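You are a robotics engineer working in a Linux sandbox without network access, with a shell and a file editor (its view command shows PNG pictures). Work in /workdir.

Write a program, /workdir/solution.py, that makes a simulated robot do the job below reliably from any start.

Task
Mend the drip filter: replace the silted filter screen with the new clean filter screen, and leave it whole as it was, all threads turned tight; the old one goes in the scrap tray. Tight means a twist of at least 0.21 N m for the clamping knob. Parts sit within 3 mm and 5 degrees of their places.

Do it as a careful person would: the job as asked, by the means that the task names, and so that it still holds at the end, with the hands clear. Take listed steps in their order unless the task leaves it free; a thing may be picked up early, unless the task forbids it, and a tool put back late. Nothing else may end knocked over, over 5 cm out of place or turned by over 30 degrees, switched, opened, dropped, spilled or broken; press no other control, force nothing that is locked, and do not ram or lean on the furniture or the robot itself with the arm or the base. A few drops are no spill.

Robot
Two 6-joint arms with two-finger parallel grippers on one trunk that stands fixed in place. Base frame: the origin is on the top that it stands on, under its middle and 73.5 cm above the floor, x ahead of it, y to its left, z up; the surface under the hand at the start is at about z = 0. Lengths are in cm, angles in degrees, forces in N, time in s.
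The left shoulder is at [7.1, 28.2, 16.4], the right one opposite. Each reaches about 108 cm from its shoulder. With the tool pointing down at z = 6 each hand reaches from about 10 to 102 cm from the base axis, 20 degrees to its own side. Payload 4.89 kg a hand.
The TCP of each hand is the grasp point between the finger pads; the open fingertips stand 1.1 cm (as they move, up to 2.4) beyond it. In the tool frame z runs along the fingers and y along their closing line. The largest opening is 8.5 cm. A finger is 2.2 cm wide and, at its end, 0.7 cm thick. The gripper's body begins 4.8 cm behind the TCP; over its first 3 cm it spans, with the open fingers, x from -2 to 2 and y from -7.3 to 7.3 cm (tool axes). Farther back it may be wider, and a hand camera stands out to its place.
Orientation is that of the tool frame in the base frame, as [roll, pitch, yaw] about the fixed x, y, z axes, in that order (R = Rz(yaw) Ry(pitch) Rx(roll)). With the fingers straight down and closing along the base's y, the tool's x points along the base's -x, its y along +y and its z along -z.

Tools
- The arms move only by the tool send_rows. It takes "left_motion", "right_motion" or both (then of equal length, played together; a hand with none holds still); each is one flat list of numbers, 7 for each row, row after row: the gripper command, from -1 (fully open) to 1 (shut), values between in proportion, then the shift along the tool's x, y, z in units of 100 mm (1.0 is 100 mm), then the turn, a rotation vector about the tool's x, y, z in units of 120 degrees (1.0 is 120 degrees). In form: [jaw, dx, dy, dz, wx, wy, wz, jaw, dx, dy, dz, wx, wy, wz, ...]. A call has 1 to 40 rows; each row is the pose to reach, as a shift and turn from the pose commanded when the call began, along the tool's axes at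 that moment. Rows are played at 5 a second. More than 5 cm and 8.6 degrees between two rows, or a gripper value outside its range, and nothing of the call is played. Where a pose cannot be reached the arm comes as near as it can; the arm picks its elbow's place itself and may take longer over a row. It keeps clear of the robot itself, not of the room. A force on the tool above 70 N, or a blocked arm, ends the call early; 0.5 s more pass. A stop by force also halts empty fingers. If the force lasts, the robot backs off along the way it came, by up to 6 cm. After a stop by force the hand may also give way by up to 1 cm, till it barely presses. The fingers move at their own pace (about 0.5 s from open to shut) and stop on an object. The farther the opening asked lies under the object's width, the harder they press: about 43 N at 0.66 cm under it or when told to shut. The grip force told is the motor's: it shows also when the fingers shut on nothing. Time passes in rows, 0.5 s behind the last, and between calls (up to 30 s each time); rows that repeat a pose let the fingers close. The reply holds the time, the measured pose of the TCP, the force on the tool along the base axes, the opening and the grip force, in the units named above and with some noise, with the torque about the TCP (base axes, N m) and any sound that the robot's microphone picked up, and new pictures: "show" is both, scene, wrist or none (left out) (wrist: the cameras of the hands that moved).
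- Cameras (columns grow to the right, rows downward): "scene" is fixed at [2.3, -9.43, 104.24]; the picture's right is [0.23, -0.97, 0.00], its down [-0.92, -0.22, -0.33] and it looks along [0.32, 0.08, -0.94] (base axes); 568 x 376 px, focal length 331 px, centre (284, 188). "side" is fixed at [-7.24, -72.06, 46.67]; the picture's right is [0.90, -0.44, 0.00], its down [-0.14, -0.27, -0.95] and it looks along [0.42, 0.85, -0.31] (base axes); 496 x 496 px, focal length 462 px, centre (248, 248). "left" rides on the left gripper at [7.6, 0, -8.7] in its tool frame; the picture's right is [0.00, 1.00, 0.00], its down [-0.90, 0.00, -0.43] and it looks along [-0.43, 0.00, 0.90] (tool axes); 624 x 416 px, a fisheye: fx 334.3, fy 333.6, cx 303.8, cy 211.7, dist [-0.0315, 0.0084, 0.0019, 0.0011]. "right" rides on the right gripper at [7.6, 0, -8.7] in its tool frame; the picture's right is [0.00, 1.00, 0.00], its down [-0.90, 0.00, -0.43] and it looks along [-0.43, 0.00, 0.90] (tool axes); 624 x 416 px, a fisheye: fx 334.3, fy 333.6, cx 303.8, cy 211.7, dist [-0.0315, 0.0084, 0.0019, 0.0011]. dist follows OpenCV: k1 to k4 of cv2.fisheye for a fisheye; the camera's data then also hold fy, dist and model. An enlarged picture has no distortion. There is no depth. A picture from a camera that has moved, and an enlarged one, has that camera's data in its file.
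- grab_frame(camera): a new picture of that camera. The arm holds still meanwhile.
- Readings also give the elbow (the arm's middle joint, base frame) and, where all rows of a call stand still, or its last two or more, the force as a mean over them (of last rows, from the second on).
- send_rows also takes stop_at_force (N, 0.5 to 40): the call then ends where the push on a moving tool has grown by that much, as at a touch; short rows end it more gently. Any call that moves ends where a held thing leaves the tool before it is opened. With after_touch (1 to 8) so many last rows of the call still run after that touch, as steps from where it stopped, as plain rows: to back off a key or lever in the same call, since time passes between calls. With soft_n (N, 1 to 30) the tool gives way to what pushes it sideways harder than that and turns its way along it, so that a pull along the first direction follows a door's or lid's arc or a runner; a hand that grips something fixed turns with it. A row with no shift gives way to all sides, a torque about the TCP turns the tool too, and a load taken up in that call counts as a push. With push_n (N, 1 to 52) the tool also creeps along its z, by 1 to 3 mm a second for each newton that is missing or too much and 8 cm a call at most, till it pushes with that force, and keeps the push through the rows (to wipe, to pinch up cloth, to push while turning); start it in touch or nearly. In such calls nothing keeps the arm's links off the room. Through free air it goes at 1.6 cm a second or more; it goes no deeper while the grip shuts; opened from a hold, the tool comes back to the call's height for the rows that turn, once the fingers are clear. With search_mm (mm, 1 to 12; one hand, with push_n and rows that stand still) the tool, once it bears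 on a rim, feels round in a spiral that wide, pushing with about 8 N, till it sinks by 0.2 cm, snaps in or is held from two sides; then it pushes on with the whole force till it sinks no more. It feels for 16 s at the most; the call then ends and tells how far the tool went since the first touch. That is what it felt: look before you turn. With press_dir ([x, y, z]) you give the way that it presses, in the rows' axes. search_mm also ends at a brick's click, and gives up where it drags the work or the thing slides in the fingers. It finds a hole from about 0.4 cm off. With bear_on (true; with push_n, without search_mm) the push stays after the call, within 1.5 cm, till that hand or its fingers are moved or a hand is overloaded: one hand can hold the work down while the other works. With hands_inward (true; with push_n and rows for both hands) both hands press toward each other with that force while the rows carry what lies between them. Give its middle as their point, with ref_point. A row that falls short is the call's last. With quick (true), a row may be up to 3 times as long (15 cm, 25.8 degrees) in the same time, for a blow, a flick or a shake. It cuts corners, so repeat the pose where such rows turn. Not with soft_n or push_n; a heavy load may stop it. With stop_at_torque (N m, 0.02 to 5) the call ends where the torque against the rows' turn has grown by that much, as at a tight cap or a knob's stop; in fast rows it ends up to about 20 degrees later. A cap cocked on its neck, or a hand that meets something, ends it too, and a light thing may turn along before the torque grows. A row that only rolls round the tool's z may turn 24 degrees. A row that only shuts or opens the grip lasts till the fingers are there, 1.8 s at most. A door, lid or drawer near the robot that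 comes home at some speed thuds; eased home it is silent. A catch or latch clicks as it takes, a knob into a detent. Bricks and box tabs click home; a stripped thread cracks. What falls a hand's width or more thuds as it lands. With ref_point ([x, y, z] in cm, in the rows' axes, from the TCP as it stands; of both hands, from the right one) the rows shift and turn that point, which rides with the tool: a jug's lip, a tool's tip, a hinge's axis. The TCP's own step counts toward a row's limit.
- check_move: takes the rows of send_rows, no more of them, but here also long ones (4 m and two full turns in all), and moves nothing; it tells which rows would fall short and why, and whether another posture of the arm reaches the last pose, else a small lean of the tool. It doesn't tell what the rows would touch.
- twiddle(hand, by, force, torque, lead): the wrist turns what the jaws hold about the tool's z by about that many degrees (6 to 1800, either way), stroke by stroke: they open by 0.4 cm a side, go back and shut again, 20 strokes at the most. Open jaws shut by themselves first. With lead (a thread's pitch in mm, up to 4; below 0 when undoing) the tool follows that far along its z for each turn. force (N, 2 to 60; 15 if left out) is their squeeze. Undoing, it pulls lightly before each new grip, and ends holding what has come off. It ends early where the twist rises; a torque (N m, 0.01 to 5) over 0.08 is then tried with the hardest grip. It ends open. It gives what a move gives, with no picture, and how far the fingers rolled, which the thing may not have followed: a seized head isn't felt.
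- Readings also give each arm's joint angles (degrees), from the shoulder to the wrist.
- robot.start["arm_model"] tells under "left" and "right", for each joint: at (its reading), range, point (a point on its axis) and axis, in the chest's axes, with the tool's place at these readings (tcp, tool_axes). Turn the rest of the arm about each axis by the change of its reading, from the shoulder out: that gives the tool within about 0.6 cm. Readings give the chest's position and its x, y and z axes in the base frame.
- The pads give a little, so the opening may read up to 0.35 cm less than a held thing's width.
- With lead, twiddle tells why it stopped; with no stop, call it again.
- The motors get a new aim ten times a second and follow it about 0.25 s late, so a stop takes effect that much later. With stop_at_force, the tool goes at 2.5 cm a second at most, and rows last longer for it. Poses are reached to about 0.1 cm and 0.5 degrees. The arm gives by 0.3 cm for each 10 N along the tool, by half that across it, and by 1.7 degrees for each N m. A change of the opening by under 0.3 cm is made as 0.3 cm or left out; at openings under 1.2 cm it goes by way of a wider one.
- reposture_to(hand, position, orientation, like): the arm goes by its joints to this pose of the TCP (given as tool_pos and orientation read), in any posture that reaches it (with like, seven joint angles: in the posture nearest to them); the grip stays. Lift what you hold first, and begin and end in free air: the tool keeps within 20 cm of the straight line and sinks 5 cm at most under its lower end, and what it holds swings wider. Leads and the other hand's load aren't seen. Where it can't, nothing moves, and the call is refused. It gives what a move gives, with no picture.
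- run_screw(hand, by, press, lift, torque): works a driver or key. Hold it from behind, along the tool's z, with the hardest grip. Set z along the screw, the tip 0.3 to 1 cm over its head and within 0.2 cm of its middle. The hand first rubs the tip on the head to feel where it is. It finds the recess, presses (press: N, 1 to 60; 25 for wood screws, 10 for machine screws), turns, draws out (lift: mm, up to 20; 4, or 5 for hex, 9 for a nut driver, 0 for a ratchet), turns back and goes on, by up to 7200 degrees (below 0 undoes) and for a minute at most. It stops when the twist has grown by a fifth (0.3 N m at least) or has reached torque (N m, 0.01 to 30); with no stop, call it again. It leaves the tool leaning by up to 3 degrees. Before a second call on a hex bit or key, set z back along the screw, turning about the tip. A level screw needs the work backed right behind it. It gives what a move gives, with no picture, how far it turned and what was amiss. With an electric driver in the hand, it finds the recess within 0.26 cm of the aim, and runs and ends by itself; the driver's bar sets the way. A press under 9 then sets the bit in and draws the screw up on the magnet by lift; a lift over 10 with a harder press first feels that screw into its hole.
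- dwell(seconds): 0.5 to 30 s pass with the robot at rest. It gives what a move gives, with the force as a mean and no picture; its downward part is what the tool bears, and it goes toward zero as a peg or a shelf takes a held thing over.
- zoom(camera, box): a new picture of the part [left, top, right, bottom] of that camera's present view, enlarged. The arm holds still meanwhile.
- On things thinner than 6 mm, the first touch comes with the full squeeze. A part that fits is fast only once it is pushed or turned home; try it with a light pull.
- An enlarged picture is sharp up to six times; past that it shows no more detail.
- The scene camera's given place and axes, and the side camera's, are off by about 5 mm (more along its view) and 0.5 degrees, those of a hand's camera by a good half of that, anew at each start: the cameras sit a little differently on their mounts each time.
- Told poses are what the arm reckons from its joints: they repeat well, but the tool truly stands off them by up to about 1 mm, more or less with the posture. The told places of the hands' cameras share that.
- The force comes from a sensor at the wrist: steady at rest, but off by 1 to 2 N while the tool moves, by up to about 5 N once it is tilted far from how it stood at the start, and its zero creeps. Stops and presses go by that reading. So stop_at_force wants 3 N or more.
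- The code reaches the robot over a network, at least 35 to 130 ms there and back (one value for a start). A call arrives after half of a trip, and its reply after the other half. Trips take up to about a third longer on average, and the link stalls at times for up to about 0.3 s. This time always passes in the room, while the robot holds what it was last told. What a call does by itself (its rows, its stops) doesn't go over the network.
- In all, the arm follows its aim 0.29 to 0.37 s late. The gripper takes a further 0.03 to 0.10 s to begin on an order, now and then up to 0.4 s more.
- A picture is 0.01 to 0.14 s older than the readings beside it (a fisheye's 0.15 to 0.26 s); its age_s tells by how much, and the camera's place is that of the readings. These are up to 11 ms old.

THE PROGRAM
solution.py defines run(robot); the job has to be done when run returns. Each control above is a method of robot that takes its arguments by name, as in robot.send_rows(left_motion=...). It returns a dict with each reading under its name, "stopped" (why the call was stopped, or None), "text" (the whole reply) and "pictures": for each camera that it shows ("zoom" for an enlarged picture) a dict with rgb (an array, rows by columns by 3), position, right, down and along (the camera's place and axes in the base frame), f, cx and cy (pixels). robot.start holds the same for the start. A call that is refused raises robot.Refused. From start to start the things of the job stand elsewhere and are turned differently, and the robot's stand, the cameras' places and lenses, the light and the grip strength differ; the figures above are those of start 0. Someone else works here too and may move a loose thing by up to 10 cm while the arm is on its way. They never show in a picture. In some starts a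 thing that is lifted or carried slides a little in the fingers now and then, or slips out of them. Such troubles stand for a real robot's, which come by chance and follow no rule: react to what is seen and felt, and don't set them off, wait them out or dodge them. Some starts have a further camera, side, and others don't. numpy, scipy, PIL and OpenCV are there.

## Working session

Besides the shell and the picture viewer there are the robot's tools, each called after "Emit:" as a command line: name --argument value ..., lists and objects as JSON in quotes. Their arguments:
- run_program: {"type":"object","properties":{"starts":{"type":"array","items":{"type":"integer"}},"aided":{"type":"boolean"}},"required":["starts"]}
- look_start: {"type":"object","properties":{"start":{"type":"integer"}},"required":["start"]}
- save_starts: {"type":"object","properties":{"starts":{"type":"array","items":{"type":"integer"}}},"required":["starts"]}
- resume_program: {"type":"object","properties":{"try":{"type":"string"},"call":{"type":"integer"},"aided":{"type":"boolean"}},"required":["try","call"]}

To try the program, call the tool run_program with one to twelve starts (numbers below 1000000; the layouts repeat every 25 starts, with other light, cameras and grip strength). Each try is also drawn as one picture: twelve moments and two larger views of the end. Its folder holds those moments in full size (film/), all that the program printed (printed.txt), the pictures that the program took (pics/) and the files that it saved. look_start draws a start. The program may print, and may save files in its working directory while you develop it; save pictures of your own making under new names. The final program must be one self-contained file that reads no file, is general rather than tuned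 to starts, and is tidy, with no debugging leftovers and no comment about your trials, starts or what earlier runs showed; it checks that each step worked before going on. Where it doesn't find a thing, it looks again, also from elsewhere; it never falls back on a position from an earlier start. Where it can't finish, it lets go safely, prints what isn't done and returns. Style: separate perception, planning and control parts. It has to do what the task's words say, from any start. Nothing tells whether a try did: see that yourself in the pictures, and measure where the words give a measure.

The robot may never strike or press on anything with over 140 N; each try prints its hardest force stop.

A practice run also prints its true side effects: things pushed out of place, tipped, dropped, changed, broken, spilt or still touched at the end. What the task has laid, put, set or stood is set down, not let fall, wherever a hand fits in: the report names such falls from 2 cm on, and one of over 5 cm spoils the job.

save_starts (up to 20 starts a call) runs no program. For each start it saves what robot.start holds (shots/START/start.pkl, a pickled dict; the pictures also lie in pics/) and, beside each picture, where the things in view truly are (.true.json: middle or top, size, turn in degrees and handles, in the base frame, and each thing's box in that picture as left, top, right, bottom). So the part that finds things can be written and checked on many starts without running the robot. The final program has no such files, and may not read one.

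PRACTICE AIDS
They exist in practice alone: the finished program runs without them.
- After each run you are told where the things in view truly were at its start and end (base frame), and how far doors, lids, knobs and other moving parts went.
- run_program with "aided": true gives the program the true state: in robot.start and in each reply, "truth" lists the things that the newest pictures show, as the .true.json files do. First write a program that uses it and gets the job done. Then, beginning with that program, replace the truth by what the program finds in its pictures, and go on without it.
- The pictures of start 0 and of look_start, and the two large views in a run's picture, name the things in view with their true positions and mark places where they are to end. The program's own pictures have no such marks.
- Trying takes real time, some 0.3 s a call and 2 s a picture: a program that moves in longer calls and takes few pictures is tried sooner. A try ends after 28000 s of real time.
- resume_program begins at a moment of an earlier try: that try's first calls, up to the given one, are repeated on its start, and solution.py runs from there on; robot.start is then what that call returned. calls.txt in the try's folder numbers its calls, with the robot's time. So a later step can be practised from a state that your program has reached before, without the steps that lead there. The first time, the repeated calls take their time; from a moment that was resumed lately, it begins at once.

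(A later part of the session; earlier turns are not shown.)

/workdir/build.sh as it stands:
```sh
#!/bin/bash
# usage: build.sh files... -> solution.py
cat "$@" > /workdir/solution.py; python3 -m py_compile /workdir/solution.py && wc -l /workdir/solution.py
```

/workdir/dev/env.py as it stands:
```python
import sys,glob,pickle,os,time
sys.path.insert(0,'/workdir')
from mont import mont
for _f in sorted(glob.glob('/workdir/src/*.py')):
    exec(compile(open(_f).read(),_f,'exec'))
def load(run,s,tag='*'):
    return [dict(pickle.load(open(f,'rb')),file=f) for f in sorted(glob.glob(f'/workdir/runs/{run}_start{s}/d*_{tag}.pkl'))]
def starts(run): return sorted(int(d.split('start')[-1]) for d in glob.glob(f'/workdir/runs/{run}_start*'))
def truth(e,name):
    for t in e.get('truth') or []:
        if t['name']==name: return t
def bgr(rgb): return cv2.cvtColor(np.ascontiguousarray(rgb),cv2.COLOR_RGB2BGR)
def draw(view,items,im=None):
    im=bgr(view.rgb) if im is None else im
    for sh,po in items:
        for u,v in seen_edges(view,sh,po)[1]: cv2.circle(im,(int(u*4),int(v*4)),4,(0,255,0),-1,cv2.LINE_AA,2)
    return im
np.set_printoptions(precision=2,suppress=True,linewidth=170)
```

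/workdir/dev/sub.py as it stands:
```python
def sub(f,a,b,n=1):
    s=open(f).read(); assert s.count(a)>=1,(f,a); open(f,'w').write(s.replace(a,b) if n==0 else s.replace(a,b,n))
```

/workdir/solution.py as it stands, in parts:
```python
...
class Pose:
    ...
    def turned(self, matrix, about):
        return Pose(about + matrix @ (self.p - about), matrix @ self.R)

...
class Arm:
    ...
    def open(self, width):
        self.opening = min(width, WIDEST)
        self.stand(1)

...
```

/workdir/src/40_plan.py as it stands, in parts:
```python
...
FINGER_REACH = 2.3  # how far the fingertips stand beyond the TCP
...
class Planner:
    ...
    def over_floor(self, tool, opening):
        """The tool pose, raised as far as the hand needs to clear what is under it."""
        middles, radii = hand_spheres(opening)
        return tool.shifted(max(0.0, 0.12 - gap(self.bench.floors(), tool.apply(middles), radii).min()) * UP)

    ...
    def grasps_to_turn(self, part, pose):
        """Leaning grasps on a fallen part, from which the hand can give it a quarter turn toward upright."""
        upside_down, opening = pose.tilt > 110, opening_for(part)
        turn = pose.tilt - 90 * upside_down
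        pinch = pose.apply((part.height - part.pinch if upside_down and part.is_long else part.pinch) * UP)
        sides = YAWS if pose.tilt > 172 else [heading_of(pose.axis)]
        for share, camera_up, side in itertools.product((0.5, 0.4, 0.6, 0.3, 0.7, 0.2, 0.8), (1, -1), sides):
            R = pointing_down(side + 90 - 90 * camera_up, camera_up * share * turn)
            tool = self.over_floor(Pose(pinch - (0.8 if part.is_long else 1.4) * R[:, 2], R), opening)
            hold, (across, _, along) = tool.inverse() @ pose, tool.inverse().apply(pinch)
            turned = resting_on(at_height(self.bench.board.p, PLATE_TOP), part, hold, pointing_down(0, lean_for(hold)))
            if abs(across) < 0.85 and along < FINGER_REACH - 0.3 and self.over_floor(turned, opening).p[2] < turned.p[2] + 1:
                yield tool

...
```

```bash
cd /workdir; cat src/50_arm.py src/60_scout.py
```

```text
# ======================================================================================
# Control: one arm
# ======================================================================================

ROW_SHIFT, ROW_TURN, ROW_ROLL, MOST_ROWS = 4.0, 8.0, 22.0, 40
WIDEST = 8.5


class Arm:
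    """Moves a hand through poses in the base frame and keeps its latest readings."""

    def __init__(self, robot, side):
        self.robot, self.side = robot, side
        self.linkage = Linkage(robot.start, side)
        self._read(robot.start)
        self.aim = self.pose
        self.opening = self.width

    def _read(self, reply):
        def reading(name):
            return np.array(reply[f"{self.side}_{name}"], float)

        R = Rotation.from_euler("xyz", reading("orientation"), degrees=True).as_matrix()
        self.pose = Pose(reading("tool_pos"), R)
        self.joints = reading("joint angles")
        self.width = float(reading("gripper_width"))
        self.force, self.moment = reading("contact_force"), reading("moment")

    def _order(self, control, **arguments):
        """Works one of the robot's controls; returns why it stopped, if it did."""
        try:
            reply = control(**arguments)
        except self.robot.Refused as refusal:
            raise Trouble(f"the robot refused: {refusal}") from refusal
        self._read(reply)
        return reply["stopped"]

    def _play(self, steps, goal, **options):
        """Plays rows of (shift, turn) in the tool's axes; returns why they stopped, if they did."""
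        jaw = 1 - 2 * self.opening / WIDEST
        rows = [float(x) for shift, turn in steps for x in (np.clip(jaw, -1, 1), *shift / 10, *turn / 120)]
        stopped = self._order(self.robot.send_rows, **{f"{self.side}_motion": rows}, **options)
        self.aim = self.pose if stopped or "push_n" in options else goal
        if stopped and "left the tool" in stopped:
            raise Slipped("the part slipped out of the fingers")
        return stopped

    def _trim_aim(self):
        """In free air, a lasting gap between aim and pose means that the aim has drifted."""
        gap = self.pose.p - self.aim.p
        turn = rotation_vector(self.pose.R @ self.aim.R.T)
        self.aim = Pose(self.pose.p - np.clip(gap, -0.04, 0.04), rotation(-np.clip(turn, -0.15, 0.15)) @ self.pose.R)

    def _line(self, goal, pace, rest, **options):
        shift = self.aim.R.T @ (goal.p - self.aim.p)
        turn = rotation_vector(self.aim.R.T @ goal.R)
        count = int(max(np.linalg.norm(shift) / pace, np.linalg.norm(turn) / ROW_TURN)) + 1
        if count + rest > MOST_ROWS:
            halfway = self.aim.toward(goal, 0.5)
            return self._line(halfway, pace, 0, **options) or self._line(goal, pace, rest, **options)
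        shares = [min(k / count, 1) for k in range(1, count + rest + 1)]
        return self._play([(shift * s, turn * s) for s in shares], goal, **options)

    def move(self, goal, pace=ROW_SHIFT, rest=1):
        """Goes straight to a pose through free air."""
        stopped = self._line(goal, pace, rest)
        if not stopped and not self.is_at(goal, 0.3):
            stopped = self._line(goal, pace, 3)
        self._trim_aim()
        if stopped:
            raise Trouble(f"the {self.side} hand was stopped: {stopped}")
        self._expect(goal)

    def _expect(self, goal):
        if not self.is_at(goal, 0.6):
            self._trim_aim()
            raise OutOfReach(goal)

    def settle(self, goal, pace=ROW_SHIFT):
        """Like move, but as exactly as the arm allows."""
        self.move(goal, pace, rest=2)
        for _ in range(2):
            if not self.is_at(goal, 0.07):
                self.move(goal, pace, rest=2)

    def raise_to(self, z):
        if self.aim.p[2] < z - 0.3:
            self.move(Pose(at_height(self.aim.p, z), self.aim.R), pace=3.0)

    def is_at(self, goal, slack):
        return np.linalg.norm(self.pose.p - goal.p) < slack and self.pose.turn_to(goal) < 6 * slack

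    def feel(self, goal, force=4.0, pace=0.4):
        """Goes slowly toward a pose; returns whether a touch ended that early."""
        touched = self._line(goal, pace, 1, stop_at_force=force)
        if not touched:
            self._expect(goal)
        return bool(touched)

    def roll(self, degrees, to=None, pace=ROW_ROLL, **options):
        """Turns the hand about its own axis, clockwise seen from behind, on its way to a point."""
        to = self.aim.p if to is None else to
        shift = self.aim.R.T @ (to - self.aim.p)
        count = int(abs(degrees) / pace) + 1
        steps = [(shift * k / count, degrees * UP * k / count) for k in range(1, count + 1)]
        return self._play(steps, Pose(to, self.aim.R @ rotation(degrees * UP)), **options)

    def follow(self, poses):
        steps = [self.aim.inverse() @ pose for pose in poses]
        if self._play([(step.p, rotation_vector(step.R)) for step in steps], poses[-1]):
            raise Trouble("the hand was stopped")

    def stand(self, rows=2, **options):
        return self._play([(np.zeros(3), np.zeros(3))] * rows, self.aim, **options)

    def open(self, width):
        self.opening = min(width, WIDEST)
        self.stand(1)

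    def shut(self):
        self.opening = 0.0
        self.stand(2)

    def can_reach(self, goal):
        """Asks the robot whether it would get straight to a pose without meeting itself."""
        step = self.aim.inverse() @ goal
        row = [float(x) for x in (0, *step.p / 10, *rotation_vector(step.R) / 120)]
        return "fall short" not in self.robot.check_move(**{f"{self.side}_motion": row})["text"]

    def wind_wrist(self, angle):
        """Rolls the hand until its last joint reads this angle."""
        if self.roll(self.joints[6] - angle):
            raise Trouble("the wrist was stopped")

    def twist_to(self, torque):
        """Turns what is between the fingers clockwise, stroke by stroke; returns whether it took that torque."""
        stopped = self._order(self.robot.twiddle, hand=self.side, by=180, force=30, torque=torque, lead=10 * PITCH)
        self.aim, self.opening = self.pose, self.width
        return "torque asked" in (stopped or "")


class Pilot:
    """Takes the working hand, and what it holds, from place to place over the top of things."""

    def __init__(self, arm, planner):
        self.arm, self.planner = arm, planner
        self.load = None  # the held part
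        self.hold = None  # its pose in the tool's frame

    @property
    def load_pose(self):
        return self.arm.pose @ self.hold

    @property
    def holds_from_above(self):
        return angle_between(self.hold.axis, -UP) < 20

    @property
    def holds_firmly(self):
        return self.holds_from_above and self.hold.p[2] < self.load.grip + 1.6

    def safe_z(self, R):
        """The TCP height at which the hand and its load clear everything, even if a long load slides."""
        middles, radii = hand_spheres(self.arm.width)
        lowest = ((middles @ R.T)[:, 2] - radii).min()
        if self.load:
            lowest = min(lowest, (self.hold.apply(self.load.outline()) @ R.T)[:, 2].min() - 1.8 * self.load.is_long)
        return SAFE_HEIGHT - lowest

    def rise(self):
        self.arm.raise_to(self.safe_z(self.arm.aim.R))

    def travel(self, goal):
        arm = self.arm
        if level_distance(arm.aim.p, goal.p) > 0.3 or not arm.is_at(Pose(arm.pose.p, goal.R), 0.3):
            self.rise()
            high = Pose(at_height(goal.p, max(goal.p[2], self.safe_z(goal.R))), goal.R)
            for pose in self.planner.path(arm.aim, arm.joints, high):
                arm.move(Pose(at_height(pose.p, max(pose.p[2], self.safe_z(pose.R))), pose.R), rest=0)
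        if arm.aim.p[2] - goal.p[2] > 3 and not arm.can_reach(goal):
            raise OutOfReach(goal)
        arm.settle(goal, pace=3.0)

    def hover(self, goal):
        self.travel(Pose(at_height(goal.p, self.safe_z(goal.R)), goal.R))

    def look_at(self, target, offset=(0, 0), z=0.0, part=None):
        """Goes to a safe height over a point, with the TCP so far ahead of it and beside it."""
        z = max(z, self.safe_z(pointing_down()))
        self.travel(self.planner.viewpoint(target, z, offset, self.arm.width, part))


# ======================================================================================
# Control: going to look
# ======================================================================================

OVERVIEWS = ((40, 6, 52), (28, -10, 50), (30, 28, 50), (46, 34, 50))
CALIBRATION_POSES = (((0, 0, 30), 0), ((7.6, 0, 28), 0), ((7.6, 0, 22.5), 0), ((0, 6, 24), 0), ((0, -6, 24), 0),
                     ((0, 0, 22.5), -90), ((0, 0, 22.5), 90), ((0, 0, 22.5), 0))
SIDE_LOOKS = ((-2, 0), (5, 9), (5, -9), (6, 0))
STRAIGHT_DOWN = CAMERA_PLACE[:2]  # the offset that puts the camera right over what it looks at


def is_convincing(fit, upright=True):
    """A part that is seen from the side shows its edges less well."""
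    return fit.score > (0.55 if upright else 0.4)


class Scout:
    """Takes the hand's camera where it can see, and keeps the bench's record up to date."""

    def __init__(self, eye, pilot, bench):
        self.eye, self.pilot, self.arm, self.bench = eye, pilot, pilot.arm, bench

    # ---- the things that stay

    def overviews(self, places=OVERVIEWS):
        """Wide pictures straight down on the bench, from one place after another."""
        R = pointing_down(lean=25.5)
        for place in places:
            tool = Pose(np.array(place, float) - R @ CAMERA_PLACE, R)
            if self.pilot.planner.joints_at(tool) is not None:
                self.pilot.travel(tool)
                yield self.eye.wide()

    def ground_in_sight(self):
        return past_fingers(self.arm.pose, self.arm.width, self.bench.open_ground())

    def survey(self):
        bench = self.bench
        for view in self.overviews():
            if bench.board is None:
                try:
                    view.gain = self.eye.gain = white_balance(view)
                    bench.board, bench.board_half = find_board(view)
                except Trouble:
                    continue
                board_end = bench.board.p[0] + np.abs(bench.board.R[0, :2]) @ bench.board_half
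                if (leaflet := find_leaflet(view, board_end - 1)) is not None:
                    bench.add_leaflet(leaflet)
            bench.head = bench.head or find_plan(view, HEAD_PLAN, 0.6)
            bench.tray = bench.tray or find_plan(view, TRAY_PLAN, 0.8)
            if bench.head and bench.tray:
                for pose in sightings(view, CLEAN, self.ground_in_sight())[:1]:
                    bench.loose[CLEAN] = pose
                return
        raise Trouble("the board, the filter or the scrap tray was not found")

    def find_head(self):
        for view in self.overviews():
            if head := find_plan(view, HEAD_PLAN, 0.6):
                self.bench.head = head
                return
        raise Trouble("the filter was not found")

    def find_tray(self):
        self.pilot.look_at(self.bench.tray.p, (5, 0), z=30.0)
        for view in itertools.chain([self.eye.wide()], self.overviews()):
            if tray := find_plan(view, TRAY_PLAN, 0.8):
                self.bench.tray = tray
                return
        raise Trouble("the scrap tray was not found")

    def note_rod(self, point):
        self.bench.head = Pose(at_height(point, 0), self.bench.head.R)

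    def find_rod(self):
        """Measures the rod's place from straight above it."""
        for attempt in range(3):
            if attempt:
                self.find_head()
            seat = self.bench.seat(ROD)
            self.pilot.look_at(ROD.top(seat), STRAIGHT_DOWN)
            fit = fit_near(self.eye.close_up(ROD.top(seat)[None], 1.9), ROD, seat, 1.3)
            if fit.score > 0.65:
                return self.note_rod(fit.pose.p)
        raise Trouble("the rod was not found")

    def calibrate(self):
        """Learns how the camera sits on the hand by looking at the clamping knob from all round."""
        knob, seen = self.bench.seat(KNOB), []
        for offset, yaw in CALIBRATION_POSES:
            self.pilot.travel(Pose(at_height(knob.p, 0) + offset, pointing_down(yaw)))
            view = self.eye.close_up(knob.apply(KNOB.outline()), 1.2)
            fit = fit_near(view, KNOB, knob, 1.6)
            if fit.score < 0.3:
                break
            bore = refine([view], KNOB_BORE, fit.pose, (0.2, 0.2, 0, 0, 0, 0), reaches=(6, 4, 3))
            seen.append((view, view.project(KNOB.top(bore.pose))))
            self.eye.mount, top, error = solve_mount(seen, knob.p)
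            knob = Pose(at_height(top, KNOB.seat))
            if len(seen) == len(CALIBRATION_POSES) and error < 0.03:
                return self.note_rod(top)
        self.eye.mount = None
        self.find_head()
        raise Trouble("the views of the clamping knob do not agree")

    def is_bare_board(self, place, radius):
        self.pilot.look_at(place, STRAIGHT_DOWN)
        view, points = self.eye.wide(), place + shift_grid([1, 0, 0], [0, 1, 0], radius, 0.5)
        load = cv2.convexHull(view.project(self.pilot.load_pose.apply(self.pilot.load.outline())).astype(np.float32))
        pixels = view.project(points)
        hidden = np.array([cv2.pointPolygonTest(load, tuple(pixel), True) > -4 for pixel in pixels])
        return np.maximum(sample(view.colour("wood"), pixels), hidden).mean() > 0.9

    # ---- the parts

    def confirm(self, part, pose, reach):
        """The part's pose, if a close-up from here shows it near the given one; else None."""
        view = self.eye.close_up(pose.apply(part.outline()), reach)
        fit = fit_near(view, part, pose, reach, 0.3, 2.0, self.bench.surroundings(part))
        return fit.pose if is_convincing(fit, pose.tilt < UPRIGHT) else None

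    def look_for(self, part, pose):
        self.pilot.look_at(part.middle(pose), part=part)
        return self.confirm(part, pose, 1.8)

    def examine(self, part, middle):
        """The part's pose, in whatever posture, if views from three sides show it near a point; else None."""
        views = []
        for offset in SIDE_LOOKS:
            if len(views) < 3:
                with contextlib.suppress(Trouble):
                    self.pilot.look_at(middle, offset, part=part)
                    views.append(self.eye.close_up(middle[None], part.height / 2 + 3.5))
        if len(views) < 2:
            return None
        fit = fit_anyhow(views, part, middle, 1.8, self.bench.surroundings(part))
        if not is_convincing(fit, False) or max(colour_share(view, part, fit.pose)[0] for view in views) < 0.35:
            return None
        return part.flipped(fit.pose) if part is SILTED and fit.pose.tilt > 90 else fit.pose

    def search(self, part):
        """Looks for a part on the bench and on the rod: first under the hand, then all over."""
        bench, tried = self.bench, []
        here = np.clip(self.arm.pose.p + [4, 0, 0], [28, -14, 42], [44, 40, 42])
        self.arm.open(WIDEST)
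        for view in self.overviews((here, *OVERVIEWS)):
            poses = sightings(view, part, self.ground_in_sight(), lying=True)
            if colour_share(view, part, bench.seat(part))[0] > 0.25:
                poses.insert(0, bench.seat(part))
            for middle in map(part.middle, poses):
                if sum(np.linalg.norm(middle - other) < 1.5 for other in tried) < 2:
                    tried.append(middle)
                    if pose := self.examine(part, middle):
                        return pose
        raise Trouble(f"the {part.name} was not found")

    def find_part(self, part):
        """The part's pose; the hand is left at a safe height over it."""
        bench = self.bench
        known = bench.pose_of(part)
        pose = known and self.look_for(part, known)
        if not pose and part in bench.stack:
            self.find_head()
            pose = self.look_for(part, bench.seat(part))
        if not pose:
            bench.forget(part)
            pose = self.search(part)
        if part in bench.stack:
            self.note_rod(pose.p)
        else:
            bench.loose[part] = pose
        return pose

    def check_hold(self):
        """Measures how the held part sits in the fingers; returns whether the picture showed that."""
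        part, tool, expected = self.pilot.load, self.arm.pose, self.pilot.load_pose
        if self.arm.width < part.radius:
            raise Slipped(f"the {part.name} is no longer in the fingers")
        fit = fit_held(self.eye.close_up(expected.apply(part.outline()), 0.9), part, tool, expected)
        if seen := is_convincing(fit, self.pilot.holds_from_above):
            self.pilot.hold = tool.inverse() @ fit.pose
        return seen
```

```bash
cd /workdir; cat src/70_job.py src/80_run.py
```

```text
# ======================================================================================
# Control: handling the parts
# ======================================================================================

WRIST_SWEEP = 155.0        # a stroke takes the last joint from this angle to its opposite
THREAD_MOUTH = 17.45       # the height of the knob's underside where its thread begins to take
TIGHTENING_TORQUE = 0.37   # N m; the knob counts as tight from 0.21 on


class Fitter:
    """Takes, lays down, fits and screws the filter's parts. Each skill checks its own outcome."""

    def __init__(self, scout):
        self.scout, self.pilot, self.arm, self.bench = scout, scout.pilot, scout.arm, scout.bench
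        self.planner = self.pilot.planner

    # ---- taking and letting go

    def reach_for(self, part, pose):
        """Brings the open fingers round a part; returns its pose as seen from there."""
        arm, scout = self.arm, self.scout
        grasp = self.planner.grasp(part, pose)
        top = max(pose.apply(part.outline())[:, 2].max(), ROD_TIP * self.bench.is_round_rod(part, pose))
        back = (pose.axis if 2 < pose.tilt < UPRIGHT else UP) * (top + FINGER_REACH + 1.2 - grasp.p[2])
        arm.open(opening_for(part))
        self.pilot.travel(grasp.shifted(back))
        seen = scout.confirm(part, pose, 1.2)
        if seen is None:
            raise Trouble(f"the {part.name} is no longer where it was")
        grasp = self.planner.over_floor(grasp.shifted(part.middle(seen) - part.middle(pose)), arm.opening)
        arm.settle(grasp.shifted(back))
        if arm.feel(grasp) and arm.pose.p[2] > grasp.p[2] + 0.3:
            raise Trouble(f"the fingers met something at the {part.name}")
        pose = scout.confirm(part, seen, 0.6) or seen
        centred = Pose(at_height(grasp.p + part.middle(pose) - part.middle(seen), arm.aim.p[2]), grasp.R)
        if level_distance(arm.pose.p, centred.p) > 0.07:
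            arm.settle(centred)
        return pose

    def shut_on(self, part):
        self.arm.shut()
        if not 1.7 * part.radius < self.arm.width < 2.1 * part.radius:
            raise Trouble(f"the fingers did not shut on the {part.name}")

    def lift(self):
        """Lifts the held part; one that is round the rod is drawn straight off it."""
        part, pose = self.pilot.load, self.pilot.load_pose
        if self.bench.is_round_rod(part, pose):
            tool = self.over_rod(pose.p[2] + 0.3) if pose.tilt > 2 else self.arm.aim
            clear = tool.shifted((ROD_TIP + 0.5 - pose.p[2]) * UP)
            if pose.tilt > 2 and self.arm.feel(tool, force=12) or self.arm.feel(clear, force=8, pace=0.5):
                self.let_go()
                raise Trouble(f"the {part.name} sticks on the rod")
        self.pilot.rise()
        self.scout.check_hold()

    def pick_up(self, part):
        pose = self.reach_for(part, self.scout.find_part(part))
        self.shut_on(part)
        if part is KNOB and self.bench.is_round_rod(part, pose):
            pose = self.unscrew(pose)
        self.note_load(part, pose)
        self.lift()

    def note_load(self, part, pose):
        self.bench.forget(part)
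        self.pilot.load, self.pilot.hold = part, self.arm.pose.inverse() @ pose

    def take(self, part):
        """Ends with the part held from above. One that has fallen over is stood up first."""
        for _ in range(6):
            if self.pilot.load is None:
                self.pick_up(part)
            if self.pilot.holds_from_above:
                return
            self.park()
            pose = self.bench.loose[part]
            if pose.tilt < UPRIGHT:
                self.bench.loose[part] = self.scout.examine(part, part.middle(pose)) or pose
        raise Trouble(f"the {part.name} could not be stood upright")

    def note_release(self):
        self.bench.loose[self.pilot.load] = self.pilot.load_pose
        self.pilot.load = None

    def let_go(self):
        self.arm.open(opening_for(self.pilot.load))
        self.note_release()
        self.pilot.rise()

    def recover(self, slipped):
        """After a trouble: takes the hand back to a safe height, open unless it carries a part."""
        if slipped:
            self.pilot.load = None
            self.arm.stand(8)
        if self.pilot.load:
            return self.lift()
        if self.arm.opening == 0:
            self.arm.open(self.arm.width + 1.8)
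        self.pilot.rise()

    # ---- laying down

    def set_down(self, place):
        part, arm, pilot = self.pilot.load, self.arm, self.pilot
        self.scout.check_hold()
        pilot.travel(self.planner.set_down(part, pilot.hold, place).shifted(3.2 * UP))
        self.scout.check_hold()
        tool = self.planner.over_floor(resting_on(place, part, pilot.hold, arm.aim.R), arm.width)
        arm.settle(tool.shifted(3.0 * UP))
        if not arm.feel(tool.shifted(-1.0 * UP), force=3.0, pace=0.3):
            raise Trouble(f"nothing bore the {part.name} where it was to stand")
        if arm.pose.p[2] > tool.p[2] + 0.5 and self.scout.check_hold():
            if resting_on(place, part, pilot.hold, arm.aim.R).p[2] < arm.pose.p[2] - 0.8:
                raise Trouble(f"something is in the way of the {part.name}")
        self.let_go()

    def park(self):
        """Sets the held part down on the board."""
        for place in self.planner.free_places(self.pilot.load, self.pilot.hold):
            if self.scout.is_bare_board(place, 3.0):
                return self.set_down(place)
        raise Trouble("there is no free place on the board")

    def scrap(self):
        self.scout.find_tray()
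        self.set_down(self.planner.place_in_tray())
        if not self.is_scrapped():
            raise Trouble(f"the {SILTED.name} is not in the tray")

    def is_scrapped(self):
        pose = self.scout.find_part(SILTED)
        self.scout.find_tray()
        return is_in_tray(SILTED, pose, self.bench.tray)

    # ---- putting on the rod

    def over_rod(self, z):
        """The tool pose that holds the part upright on the rod's axis, its underside at a height."""
        return resting_on(at_height(self.bench.head.p, z), self.pilot.load, self.pilot.hold, self.arm.aim.R)

    def measure_hold(self):
        """A part whose hold is poor, or cannot be measured, is set down to be taken afresh."""
        if not (self.scout.check_hold() and self.pilot.holds_firmly):
            name = self.pilot.load.name
            self.park()
            raise Trouble(f"the {name} did not sit well in the fingers")

    def lower_to(self, z, slack):
        """Lowers the held part along the rod until it bears; returns whether it got down to z."""
        if not self.arm.feel(self.over_rod(z - 0.6)):
            raise Trouble(f"nothing bore the {self.pilot.load.name} on the rod")
        if self.pilot.load_pose.p[2] > z + 0.25:
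            self.scout.check_hold()
        return self.pilot.load_pose.p[2] < z + slack

    def slip_onto_rod(self, z, slack, wrist=None):
        """Brings the held part over the rod and down it, until its underside is at a height."""
        arm = self.arm
        self.scout.find_rod()
        self.measure_hold()
        self.pilot.hover(self.over_rod(ROD_TIP))
        if wrist is not None:
            arm.wind_wrist(wrist)
        self.measure_hold()
        arm.settle(self.over_rod(ROD_TIP + 0.6), pace=1.0)
        if self.lower_to(z, slack):
            return
        arm.settle(self.over_rod(self.pilot.load_pose.p[2] + 0.4))
        if self.lower_to(z, slack):
            return
        arm.stand(push_n=6, search_mm=4)
        if level_distance(self.pilot.load_pose.p, self.bench.head.p) < 0.5:
            self.scout.note_rod(self.pilot.load_pose.p)
        arm.move(arm.aim.shifted(0.15 * UP))
        if not self.lower_to(z, slack):
            raise Trouble(f"the {self.pilot.load.name} did not go down the rod")

    def put_on_rod(self):
        part = self.pilot.load
        self.slip_onto_rod(part.seat, 0.9)
        self.let_go()
        self.check_seat(part)

    def check_seat(self, part):
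        seat = self.bench.seat(part)
        pose = self.scout.look_for(part, seat)
        if not pose or np.linalg.norm(part.middle(pose) - part.middle(seat)) > 0.3 or pose.tilt > 3.5:
            raise Trouble(f"the {part.name} does not sit in its place")
        self.bench.forget(part)
        self.bench.stack.append(part)

    # ---- the clamping knob

    def stroke(self, degrees, z, **options):
        """Turns the gripped knob, following its thread from the TCP height z; returns whether that was stopped."""
        return self.arm.roll(degrees, at_height(self.bench.head.p, z - PITCH * degrees / 360), **options)

    def regrip(self, wrist, z):
        arm = self.arm
        arm.open(opening_for(KNOB))
        arm.wind_wrist(wrist)
        centred = Pose(at_height(self.bench.head.p, z), pointing_down(yaw_and_swing(arm.aim.R)[0]))
        if not arm.is_at(centred, 0.1):
            arm.settle(centred)
        self.shut_on(KNOB)

    def comes_up(self):
        """Whether the gripped knob follows a light pull."""
        start = self.arm.aim
        if self.arm.feel(start.shifted(0.5 * UP), pace=0.1):
            self.arm.move(start)
            return False
        return True

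    def unscrew(self, pose):
        """Undoes the gripped knob until it is free; returns its pose then."""
        arm = self.arm
        z, grip = arm.aim.p[2], arm.aim.p[2] - pose.p[2]
        if pose.p[2] > THREAD_MOUTH - 0.2 and self.comes_up():
            return pose.shifted((arm.pose.p[2] - z) * UP)
        self.scout.note_rod(pose.p)
        for _ in range(14):
            self.regrip(-WRIST_SWEEP, z)
            if self.stroke(-2 * WRIST_SWEEP, z):
                raise Trouble("the hand was stopped while undoing the clamping knob")
            z = arm.aim.p[2]
            if z - grip > THREAD_MOUTH - 0.15 and self.comes_up():
                return Pose(arm.pose.p - grip * UP)
        raise Trouble("the clamping knob does not come off")

    def start_thread(self):
        """Sets the held knob on the rod's tip and gives it its first turn."""
        self.slip_onto_rod(THREAD_MOUTH, 0.22, wrist=WRIST_SWEEP)
        self.note_release()
        start, rod = self.arm.aim.shifted(-0.08 * UP), self.bench.head.p
        turns = np.linspace(0, 2 * WRIST_SWEEP - 10, MOST_ROWS - 1)
        self.arm.follow([start.turned(rotation(-turn * UP), rod).shifted(-PITCH * turn / 360 * UP) for turn in turns])
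        self.arm.open(opening_for(KNOB))
        self.pilot.rise()

    def is_knob_on_thread(self):
        pose = self.scout.find_part(KNOB)
        return self.bench.is_round_rod(KNOB, pose) and pose.tilt < 4 and pose.p[2] < THREAD_MOUTH + 0.25

    def run_down(self):
        """Turns the knob down until it bears on the housing."""
        arm = self.arm
        pose = self.reach_for(KNOB, self.bench.pose_of(KNOB))
        self.scout.note_rod(pose.p)
        z, grip, stalls = arm.aim.p[2], arm.aim.p[2] - pose.p[2], 0
        for stroke in range(14):
            self.regrip(WRIST_SWEEP, z)
            pace = ROW_ROLL if z - grip > KNOB.seat + 0.25 else ROW_TURN
            stalls += bool(self.stroke(2 * WRIST_SWEEP, z, pace=pace, stop_at_torque=0.14))
            z = arm.aim.p[2]
            if stalls and z - grip < KNOB.seat + 0.3:
                return
            if stalls > 2 or stroke == 0 and self.comes_up():
                break
        self.note_load(KNOB, self.unscrew(Pose(arm.pose.p - grip * UP)))
        raise Trouble("the clamping knob did not run down its thread")

    def tighten(self):
        """Tightens the knob between the fingers, and tries that torque once more with a fresh grip."""
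        self.arm.open(opening_for(KNOB))
        self.arm.wind_wrist(60.0)
        reached = 0
        for _ in range(4):
            reached += self.arm.twist_to(TIGHTENING_TORQUE)
            if reached == 2:
                self.arm.open(opening_for(KNOB))
                return self.pilot.rise()
        raise Trouble("the clamping knob does not get tight")

    def screw_on(self):
        if self.pilot.load or not self.is_knob_on_thread():
            self.take(KNOB)
            self.start_thread()
            if not self.is_knob_on_thread():
                raise Trouble("the clamping knob did not take the thread")
        self.run_down()
        self.tighten()
        self.check_seat(KNOB)


# ======================================================================================
# The job
# ======================================================================================

ATTEMPTS = 10
SPARE_ARM_PATH = (((45, -45, 52), -25), ((32, -70, 58), -65), ((19.3, -78, 62), -90))
REST_POSE = Pose(np.array([42.0, 30.0, 38.0]), pointing_down())


class Job:
    def __init__(self, robot):
        self.bench = Bench()
        self.arm, self.spare_arm = Arm(robot, "left"), Arm(robot, "right")
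        self.pilot = Pilot(self.arm, Planner(self.bench, self.arm))
        self.scout = Scout(Eye(robot, self.arm), self.pilot, self.bench)
        self.fitter = Fitter(self.scout)

    def steps(self):
        fitter = self.fitter
        return [("clear the other arm away", self.make_room),
                ("find the things", self.scout.survey),
                ("calibrate the camera", self.scout.calibrate),
                ("take off the clamping knob", lambda: self.bring(KNOB, fitter.park)),
                ("take off the housing", lambda: self.bring(HOUSING, fitter.park)),
                ("take off the pressure cone", lambda: self.bring(CONE, fitter.park)),
                ("put the silted screen in the scrap tray", lambda: self.bring(SILTED, fitter.scrap)),
                ("fit the clean screen", lambda: self.bring(CLEAN, fitter.put_on_rod)),
                ("fit the pressure cone", lambda: self.bring(CONE, fitter.put_on_rod)),
                ("fit the housing", lambda: self.bring(HOUSING, fitter.put_on_rod)),
                ("screw the clamping knob tight", fitter.screw_on),
                ("see that the silted screen is still in the tray", self.check_scrap)]

    def make_room(self):
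        """Swings the arm that is not needed out to its own side."""
        spare = self.spare_arm
        spare.raise_to(45.0)
        for point, yaw in SPARE_ARM_PATH:
            spare.move(Pose(np.array(point, float), pointing_down(yaw)), rest=0)
        self.bench.fixtures += [Solid.ball(*sphere) for sphere in zip(*spare.linkage.spheres(spare.joints))][:2]
        self.arm.raise_to(40.0)

    def bring(self, part, deliver):
        self.fitter.take(part)
        deliver()

    def check_scrap(self):
        if self.pilot.load or not self.fitter.is_scrapped():
            self.bring(SILTED, self.fitter.scrap)

    def attempt(self, name, step):
        """Tries a step until it has worked; returns whether it has."""
        for _ in range(ATTEMPTS):
            try:
                step()
                return True
            except Trouble as trouble:
                print(f"While trying to {name}: {trouble}.")
                self.recover(trouble)
        return False

    def recover(self, trouble):
        if isinstance(trouble, OutOfReach):
            self.pilot.planner.refused.append(trouble.pose)
        for _ in range(3):
            try:
                return self.fitter.recover(isinstance(trouble, Slipped))
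            except Trouble as further_trouble:
                trouble = further_trouble

    def withdraw(self):
        """Sets down what is still held, and takes the hand clear."""
        if self.pilot.load:
            self.fitter.park()
        self.pilot.travel(REST_POSE)

    def do(self):
        steps = self.steps()
        while steps and self.attempt(*steps[0]):
            print(f"Done: {steps.pop(0)[0]}.")
        if not self.attempt("take the hand clear", self.withdraw):
            steps.append(("take the hand clear", self.withdraw))
        print("Not done: " + "; ".join(name for name, _ in steps) if steps else "The filter is mended.")


def run(robot):
    Job(robot).do()
```

```bash
cd /workdir; cat dev/x6.py; cat dev/trace.py; cat cl.sh; cat dev/t19.py
```

```text
def DEV(j):
    a,P=j.arm,j.pilot
    rng=np.random.default_rng(int(a.pose.p[0]*100+j.spare_arm.pose.p[1]*1000)%100000+SEED)
    lifts=dict(n=0); chosen={int(rng.choice([1,6])),int(rng.choice([3,4])),int(rng.choice([0,2,5,7]))}; print('DROPS at',chosen)
    seen=set(); lift=Fitter.lift
    def mylift(s):
        lift(s); part=P.load
        key=(part.name,SILTED not in j.bench.stack and part is not SILTED)
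        if key in seen: return
        seen.add(key); lifts['n']+=1
        if lifts['n']-1 not in chosen: return
        for _ in range(50):
            place=np.array([rng.uniform(24,44),rng.uniform(-12,32),24 if part.is_long else 22.0])
            if gap(j.bench.obstacles(),at_height(place,4))<7: continue
            try: goal=P.planner.roomiest((Pose(place,pointing_down(y,rng.uniform(55,85) if part.is_long else 85)) for y in rng.permutation([0,30,-30,60,-60,90,-90])),6.0); break
            except Trouble: pass
        P.travel(goal); a.open(8); j.robot.dwell(seconds=2); a.shut()
        print('FORCED DROP',part.name,a.pose.p)
        raise Slipped('forced')
    Fitter.lift=mylift
    j.do()
SEED=0

# ---- dev tracing
import pickle as _pk, time as _time, traceback as _tb
np.set_printoptions(precision=2,suppress=True,linewidth=200)
_log=open('log.txt','w'); _S=dict(t=0,n=0,truth={},depth=0)
def print(*a):
    _log.write('%6.1f '%_S['t']+' '*_S['depth']+' '.join(str(x) for x in a)+'\n'); _log.flush()
_TN={'clamping knob':'clamping knob','housing':'filter housing','pressure cone':'pressure cone','clean screen':'clean filter screen','silted screen':'silted filter screen','rod':'filter head'}
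def _err(shape,pose):
    t=_S['truth'].get(_TN.get(shape.name))
    if not t: return ''
    return 'err %s true tilt %s'%(shape.middle(pose)-t['centre'],t['tilt'])
class _Robot:
    def __init__(s,r): s._r=r; s.start=r.start
    def __getattr__(s,k):
        f=getattr(s._r,k)
        if k=='Refused': return f
        def g(**kw):
            r=f(**kw); _S['t']=r.get('clock',_S['t']); _S['last']=r
            if r.get('pictures'):
                _S['truth']={t['name']:t for t in r.get('truth',[])}; _S['n']+=1
                j=_S['job']
                _pk.dump(dict(pic=list(r['pictures'].values())[0],truth=r.get('truth'),tool=(j.arm.pose.p,j.arm.pose.R),gain=j.scout.eye.gain,mount=j.scout.eye.mount and (j.scout.eye.mount.p,j.scout.eye.mount.R),head=j.bench.head and (j.bench.head.p,j.bench.head.R)),open('d%03d_%s.pkl'%(_S['n'],k),'wb'))
            if k=='send_rows' and r['stopped'] and 'left_motion' in kw: print('  stop:',r['stopped'][11:40],r['left_tool_pos'],r['left_contact_force'],r['left_moment'],r['left_gripper_width'])
            return r
        return g
def _wrap(cls,name,after=None):
    f=getattr(cls,name)
    def g(self,*a,**k):
        if not after: print(name,*[x.name for x in a if isinstance(x,Shape)]); _S['depth']+=1
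        try: r=f(self,*a,**k)
        finally:
            if not after: _S['depth']-=1
        if after: print(name,after(self,r,*a))
        return r
    setattr(cls,name,g)
def _wrapf(name,after):
    f=globals()[name]
    def g(*a,**k):
        r=f(*a,**k); t=after(r,*a)
        if t: print(name,t)
        return r
    globals()[name]=g
_wrapf('fit_near',lambda r,v,sh,*a: v.dist is None and '#%d %s %.2f %s tilt %.1f %s'%(_S['n'],sh.name,r.score,sh.middle(r.pose),r.pose.tilt,_err(sh,r.pose)))
_wrapf('fit_held',lambda r,v,sh,tool,ex: '#%d %s %.2f moved %s swing %.1f tilt %.1f %s'%(_S['n'],sh.name,r.score,tool.R.T@(sh.middle(r.pose)-sh.middle(ex)),angle_between(r.pose.axis,ex.axis),r.pose.tilt,_err(sh,r.pose)))
_wrapf('solve_mount',lambda r,s,g: len(s)==8 and '%s %s %s err %.3f'%(r[0].p,rotation_vector(r[0].R),r[1],r[2]))
_wrapf('sightings',lambda r,v,sh,*a: '#%d %s '%(_S['n'],sh.name)+' '.join('%s'%(sh.middle(f).round(1)) for f in r[:3])+' true %s'%(_S['truth'].get(_TN[sh.name]) or {}).get('centre'))
_wrapf('find_plan',lambda r,*a: '#%d %s'%(_S['n'],r and (r.p,round(heading_of(r.R[:,0])))))
_wrapf('find_leaflet',lambda r,*a: str(r))
for _m in 'pick_up set_down put_on_rod unscrew start_thread run_down tighten recover'.split(): _wrap(Fitter,_m)
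_wrap(Fitter,'shut_on',lambda s,r,p:'w %.2f F %s'%(s.arm.width,s.arm.force))
_wrap(Fitter,'stroke',lambda s,r,*a:'%s F %s M %s'%(s.arm.pose.p,s.arm.force,s.arm.moment))
_wrap(Fitter,'lower_to',lambda s,r,*a:'%s underside %s rod %s F %s'%(r,s.pilot.load_pose.p,s.bench.head.p[:2],s.arm.force))
_wrap(Arm,'twist_to',lambda s,r,n:'%s rolled %s'%(r,_S['last'].get('fingers rolled')))
_wrapf('fit_anyhow',lambda r,v,sh,*a: '#%d %s %.2f ev %.0f col %.2f %s tilt %.1f hd %.0f %s'%(_S['n'],sh.name,r.score,r.evidence,max(colour_share(x,sh,r.pose)[0] for x in v),sh.middle(r.pose),r.pose.tilt,heading_of(r.pose.axis),_err(sh,r.pose)))
_wrap(Scout,'is_bare_board',lambda s,r,p,*a:'%s %s'%(p,r))
def run(robot):
    r=_Robot(robot); j=_S['job']=Job(r); j.robot=r
    try: DEV(j) if 'DEV' in globals() else j.do()
    except Exception: print(_tb.format_exc())
sed -E 's/\(left hand\): //; s/stopped in row ([0-9]+) the force on the tool changed/STOP\1/; s/ +/ /g; s/\[ /[/g; s/ \]/]/g' "$@"
exec(open('/workdir/dev/env.py').read())
st=pickle.load(open('/workdir/shots/19/start.pkl','rb'))
class R_: start=st
arm=Arm(R_,'left')
B=Bench(); B.board,B.board_half=Pose(np.array([32.9,13,0]),rotation(-91*UP)),np.array([43,17.]); B.head=Pose(np.array([35.5,12,0]),rotation(-149*UP)); B.tray=Pose(np.array([39.1,-18.2,0]),rotation(-91*UP)); B.add_leaflet(np.array([54,-7,0.]))
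P=Planner(B,arm); B.stack=[SILTED]
for part in (KNOB,CONE,CLEAN,HOUSING):
  for place,axis in (((25,-5),heading(-31)),((40,35),heading(100)),((25,-5),-UP),((44,28),-UP)):
    mid=np.array([*place,0.9+(part.height/2 if axis[2] else part.radius)]); pose=part.posed(mid,axis); out=[]
    t0=time.time()
    try:
        for k in range(4):
            if pose.tilt<5: break
            g=P.grasp(part,pose); hold=g.inverse()@pose
            pl=next(P.free_places(part,hold)); t=P.set_down(part,hold,pl); pose=t@hold
            drop=pose.apply(part.outline())[:,2].min()-0.9
            out.append('lean %.0f pinch %s -> %.0f tilt %.0f drop %.2f at %s'%(180-g.tilt,hold.apply(part.pinch*UP)[::2],180-t.tilt,pose.tilt,drop,pl[:2].round()))
            pose=pose.shifted(-drop*UP)
    except Exception as e: out.append(repr(e))
    print(part.name[:6],' | '.join(out),'%.0fs'%(time.time()-t0))
```

```bash
cd /workdir; python3 - <<'E'
exec(open('dev/sub.py').read())
sub('src/40_plan.py',"""            if abs(across) < 0.85 and along < FINGER_REACH - 0.3 and self.over_floor(turned, opening).p[2] < turned.p[2] + 1:
                yield tool""","""            drop = self.over_floor(turned, opening).p[2] - turned.p[2]
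            if abs(across) < 0.85 and along < FINGER_REACH - 0.3 and drop < 1.4:
                yield tool""")
E
./build.sh src/*.py; python3 dev/t19.py; awk 'length>125' solution.py
```

```text
1792 /workdir/solution.py
clampi lean 45 pinch [-0.   1.4] -> 45 tilt 0 drop 0.74 at [27. 25.] 0s
clampi lean 45 pinch [0.  1.4] -> 45 tilt 0 drop 0.74 at [27. 25.] 0s
clampi lean 45 pinch [-0.45  1.85] -> 45 tilt 90 drop -0.00 at [27. 25.] | lean 45 pinch [-0.   1.4] -> 45 tilt 0 drop 0.74 at [27. 25.] 0s
clampi lean 45 pinch [-0.45  1.85] -> 45 tilt 90 drop -0.00 at [27. 25.] | lean 45 pinch [-0.   1.4] -> 45 tilt 0 drop 0.74 at [27. 25.] 0s
pressu lean 45 pinch [-0.   1.4] -> 45 tilt 0 drop 0.99 at [27. 25.] 0s
pressu lean 45 pinch [-0.   1.4] -> 45 tilt 0 drop 0.99 at [27. 25.] 0s
pressu lean 45 pinch [-0.28  1.68] -> 45 tilt 90 drop 0.00 at [27. 25.] | lean 45 pinch [-0.   1.4] -> 45 tilt 0 drop 0.99 at [27. 25.] 0s
pressu lean 45 pinch [-0.28  1.68] -> 45 tilt 90 drop 0.00 at [27. 25.] | lean 45 pinch [-0.   1.4] -> 45 tilt 0 drop 0.99 at [27. 25.] 0s
clean  lean 45 pinch [-0.08  0.88] -> 45 tilt 0 drop 0.00 at [27. 25.] 0s
clean  lean 45 pinch [-0.08  0.88] -> 45 tilt 0 drop 0.00 at [27. 25.] 0s
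clean  lean 45 pinch [-2.83  3.63] -> 45 tilt 90 drop 0.11 at [27. 25.] | lean 45 pinch [-0.08  0.88] -> 45 tilt 0 drop 0.00 at [27. 25.] 0s
clean  lean 45 pinch [-2.83  3.63] -> 45 tilt 90 drop 0.11 at [27. 25.] | lean 45 pinch [-0.08  0.88] -> 45 tilt 0 drop 0.00 at [27. 25.] 0s
housin lean 45 pinch [0.  0.8] -> 45 tilt 0 drop 0.00 at [27. 25.] 0s
housin lean 45 pinch [-0.   0.8] -> 45 tilt 0 drop 0.00 at [27. 25.] 0s
housin lean 45 pinch [-3.46  4.26] -> 45 tilt 90 drop 0.00 at [27. 25.] | lean 45 pinch [0.  0.8] -> 45 tilt 0 drop 0.00 at [27. 25.] 0s
housin lean 45 pinch [-3.46  4.26] -> 45 tilt 90 drop 0.00 at [27. 25.] | lean 45 pinch [0.  0.8] -> 45 tilt 0 drop 0.00 at [27. 25.] 0s
```

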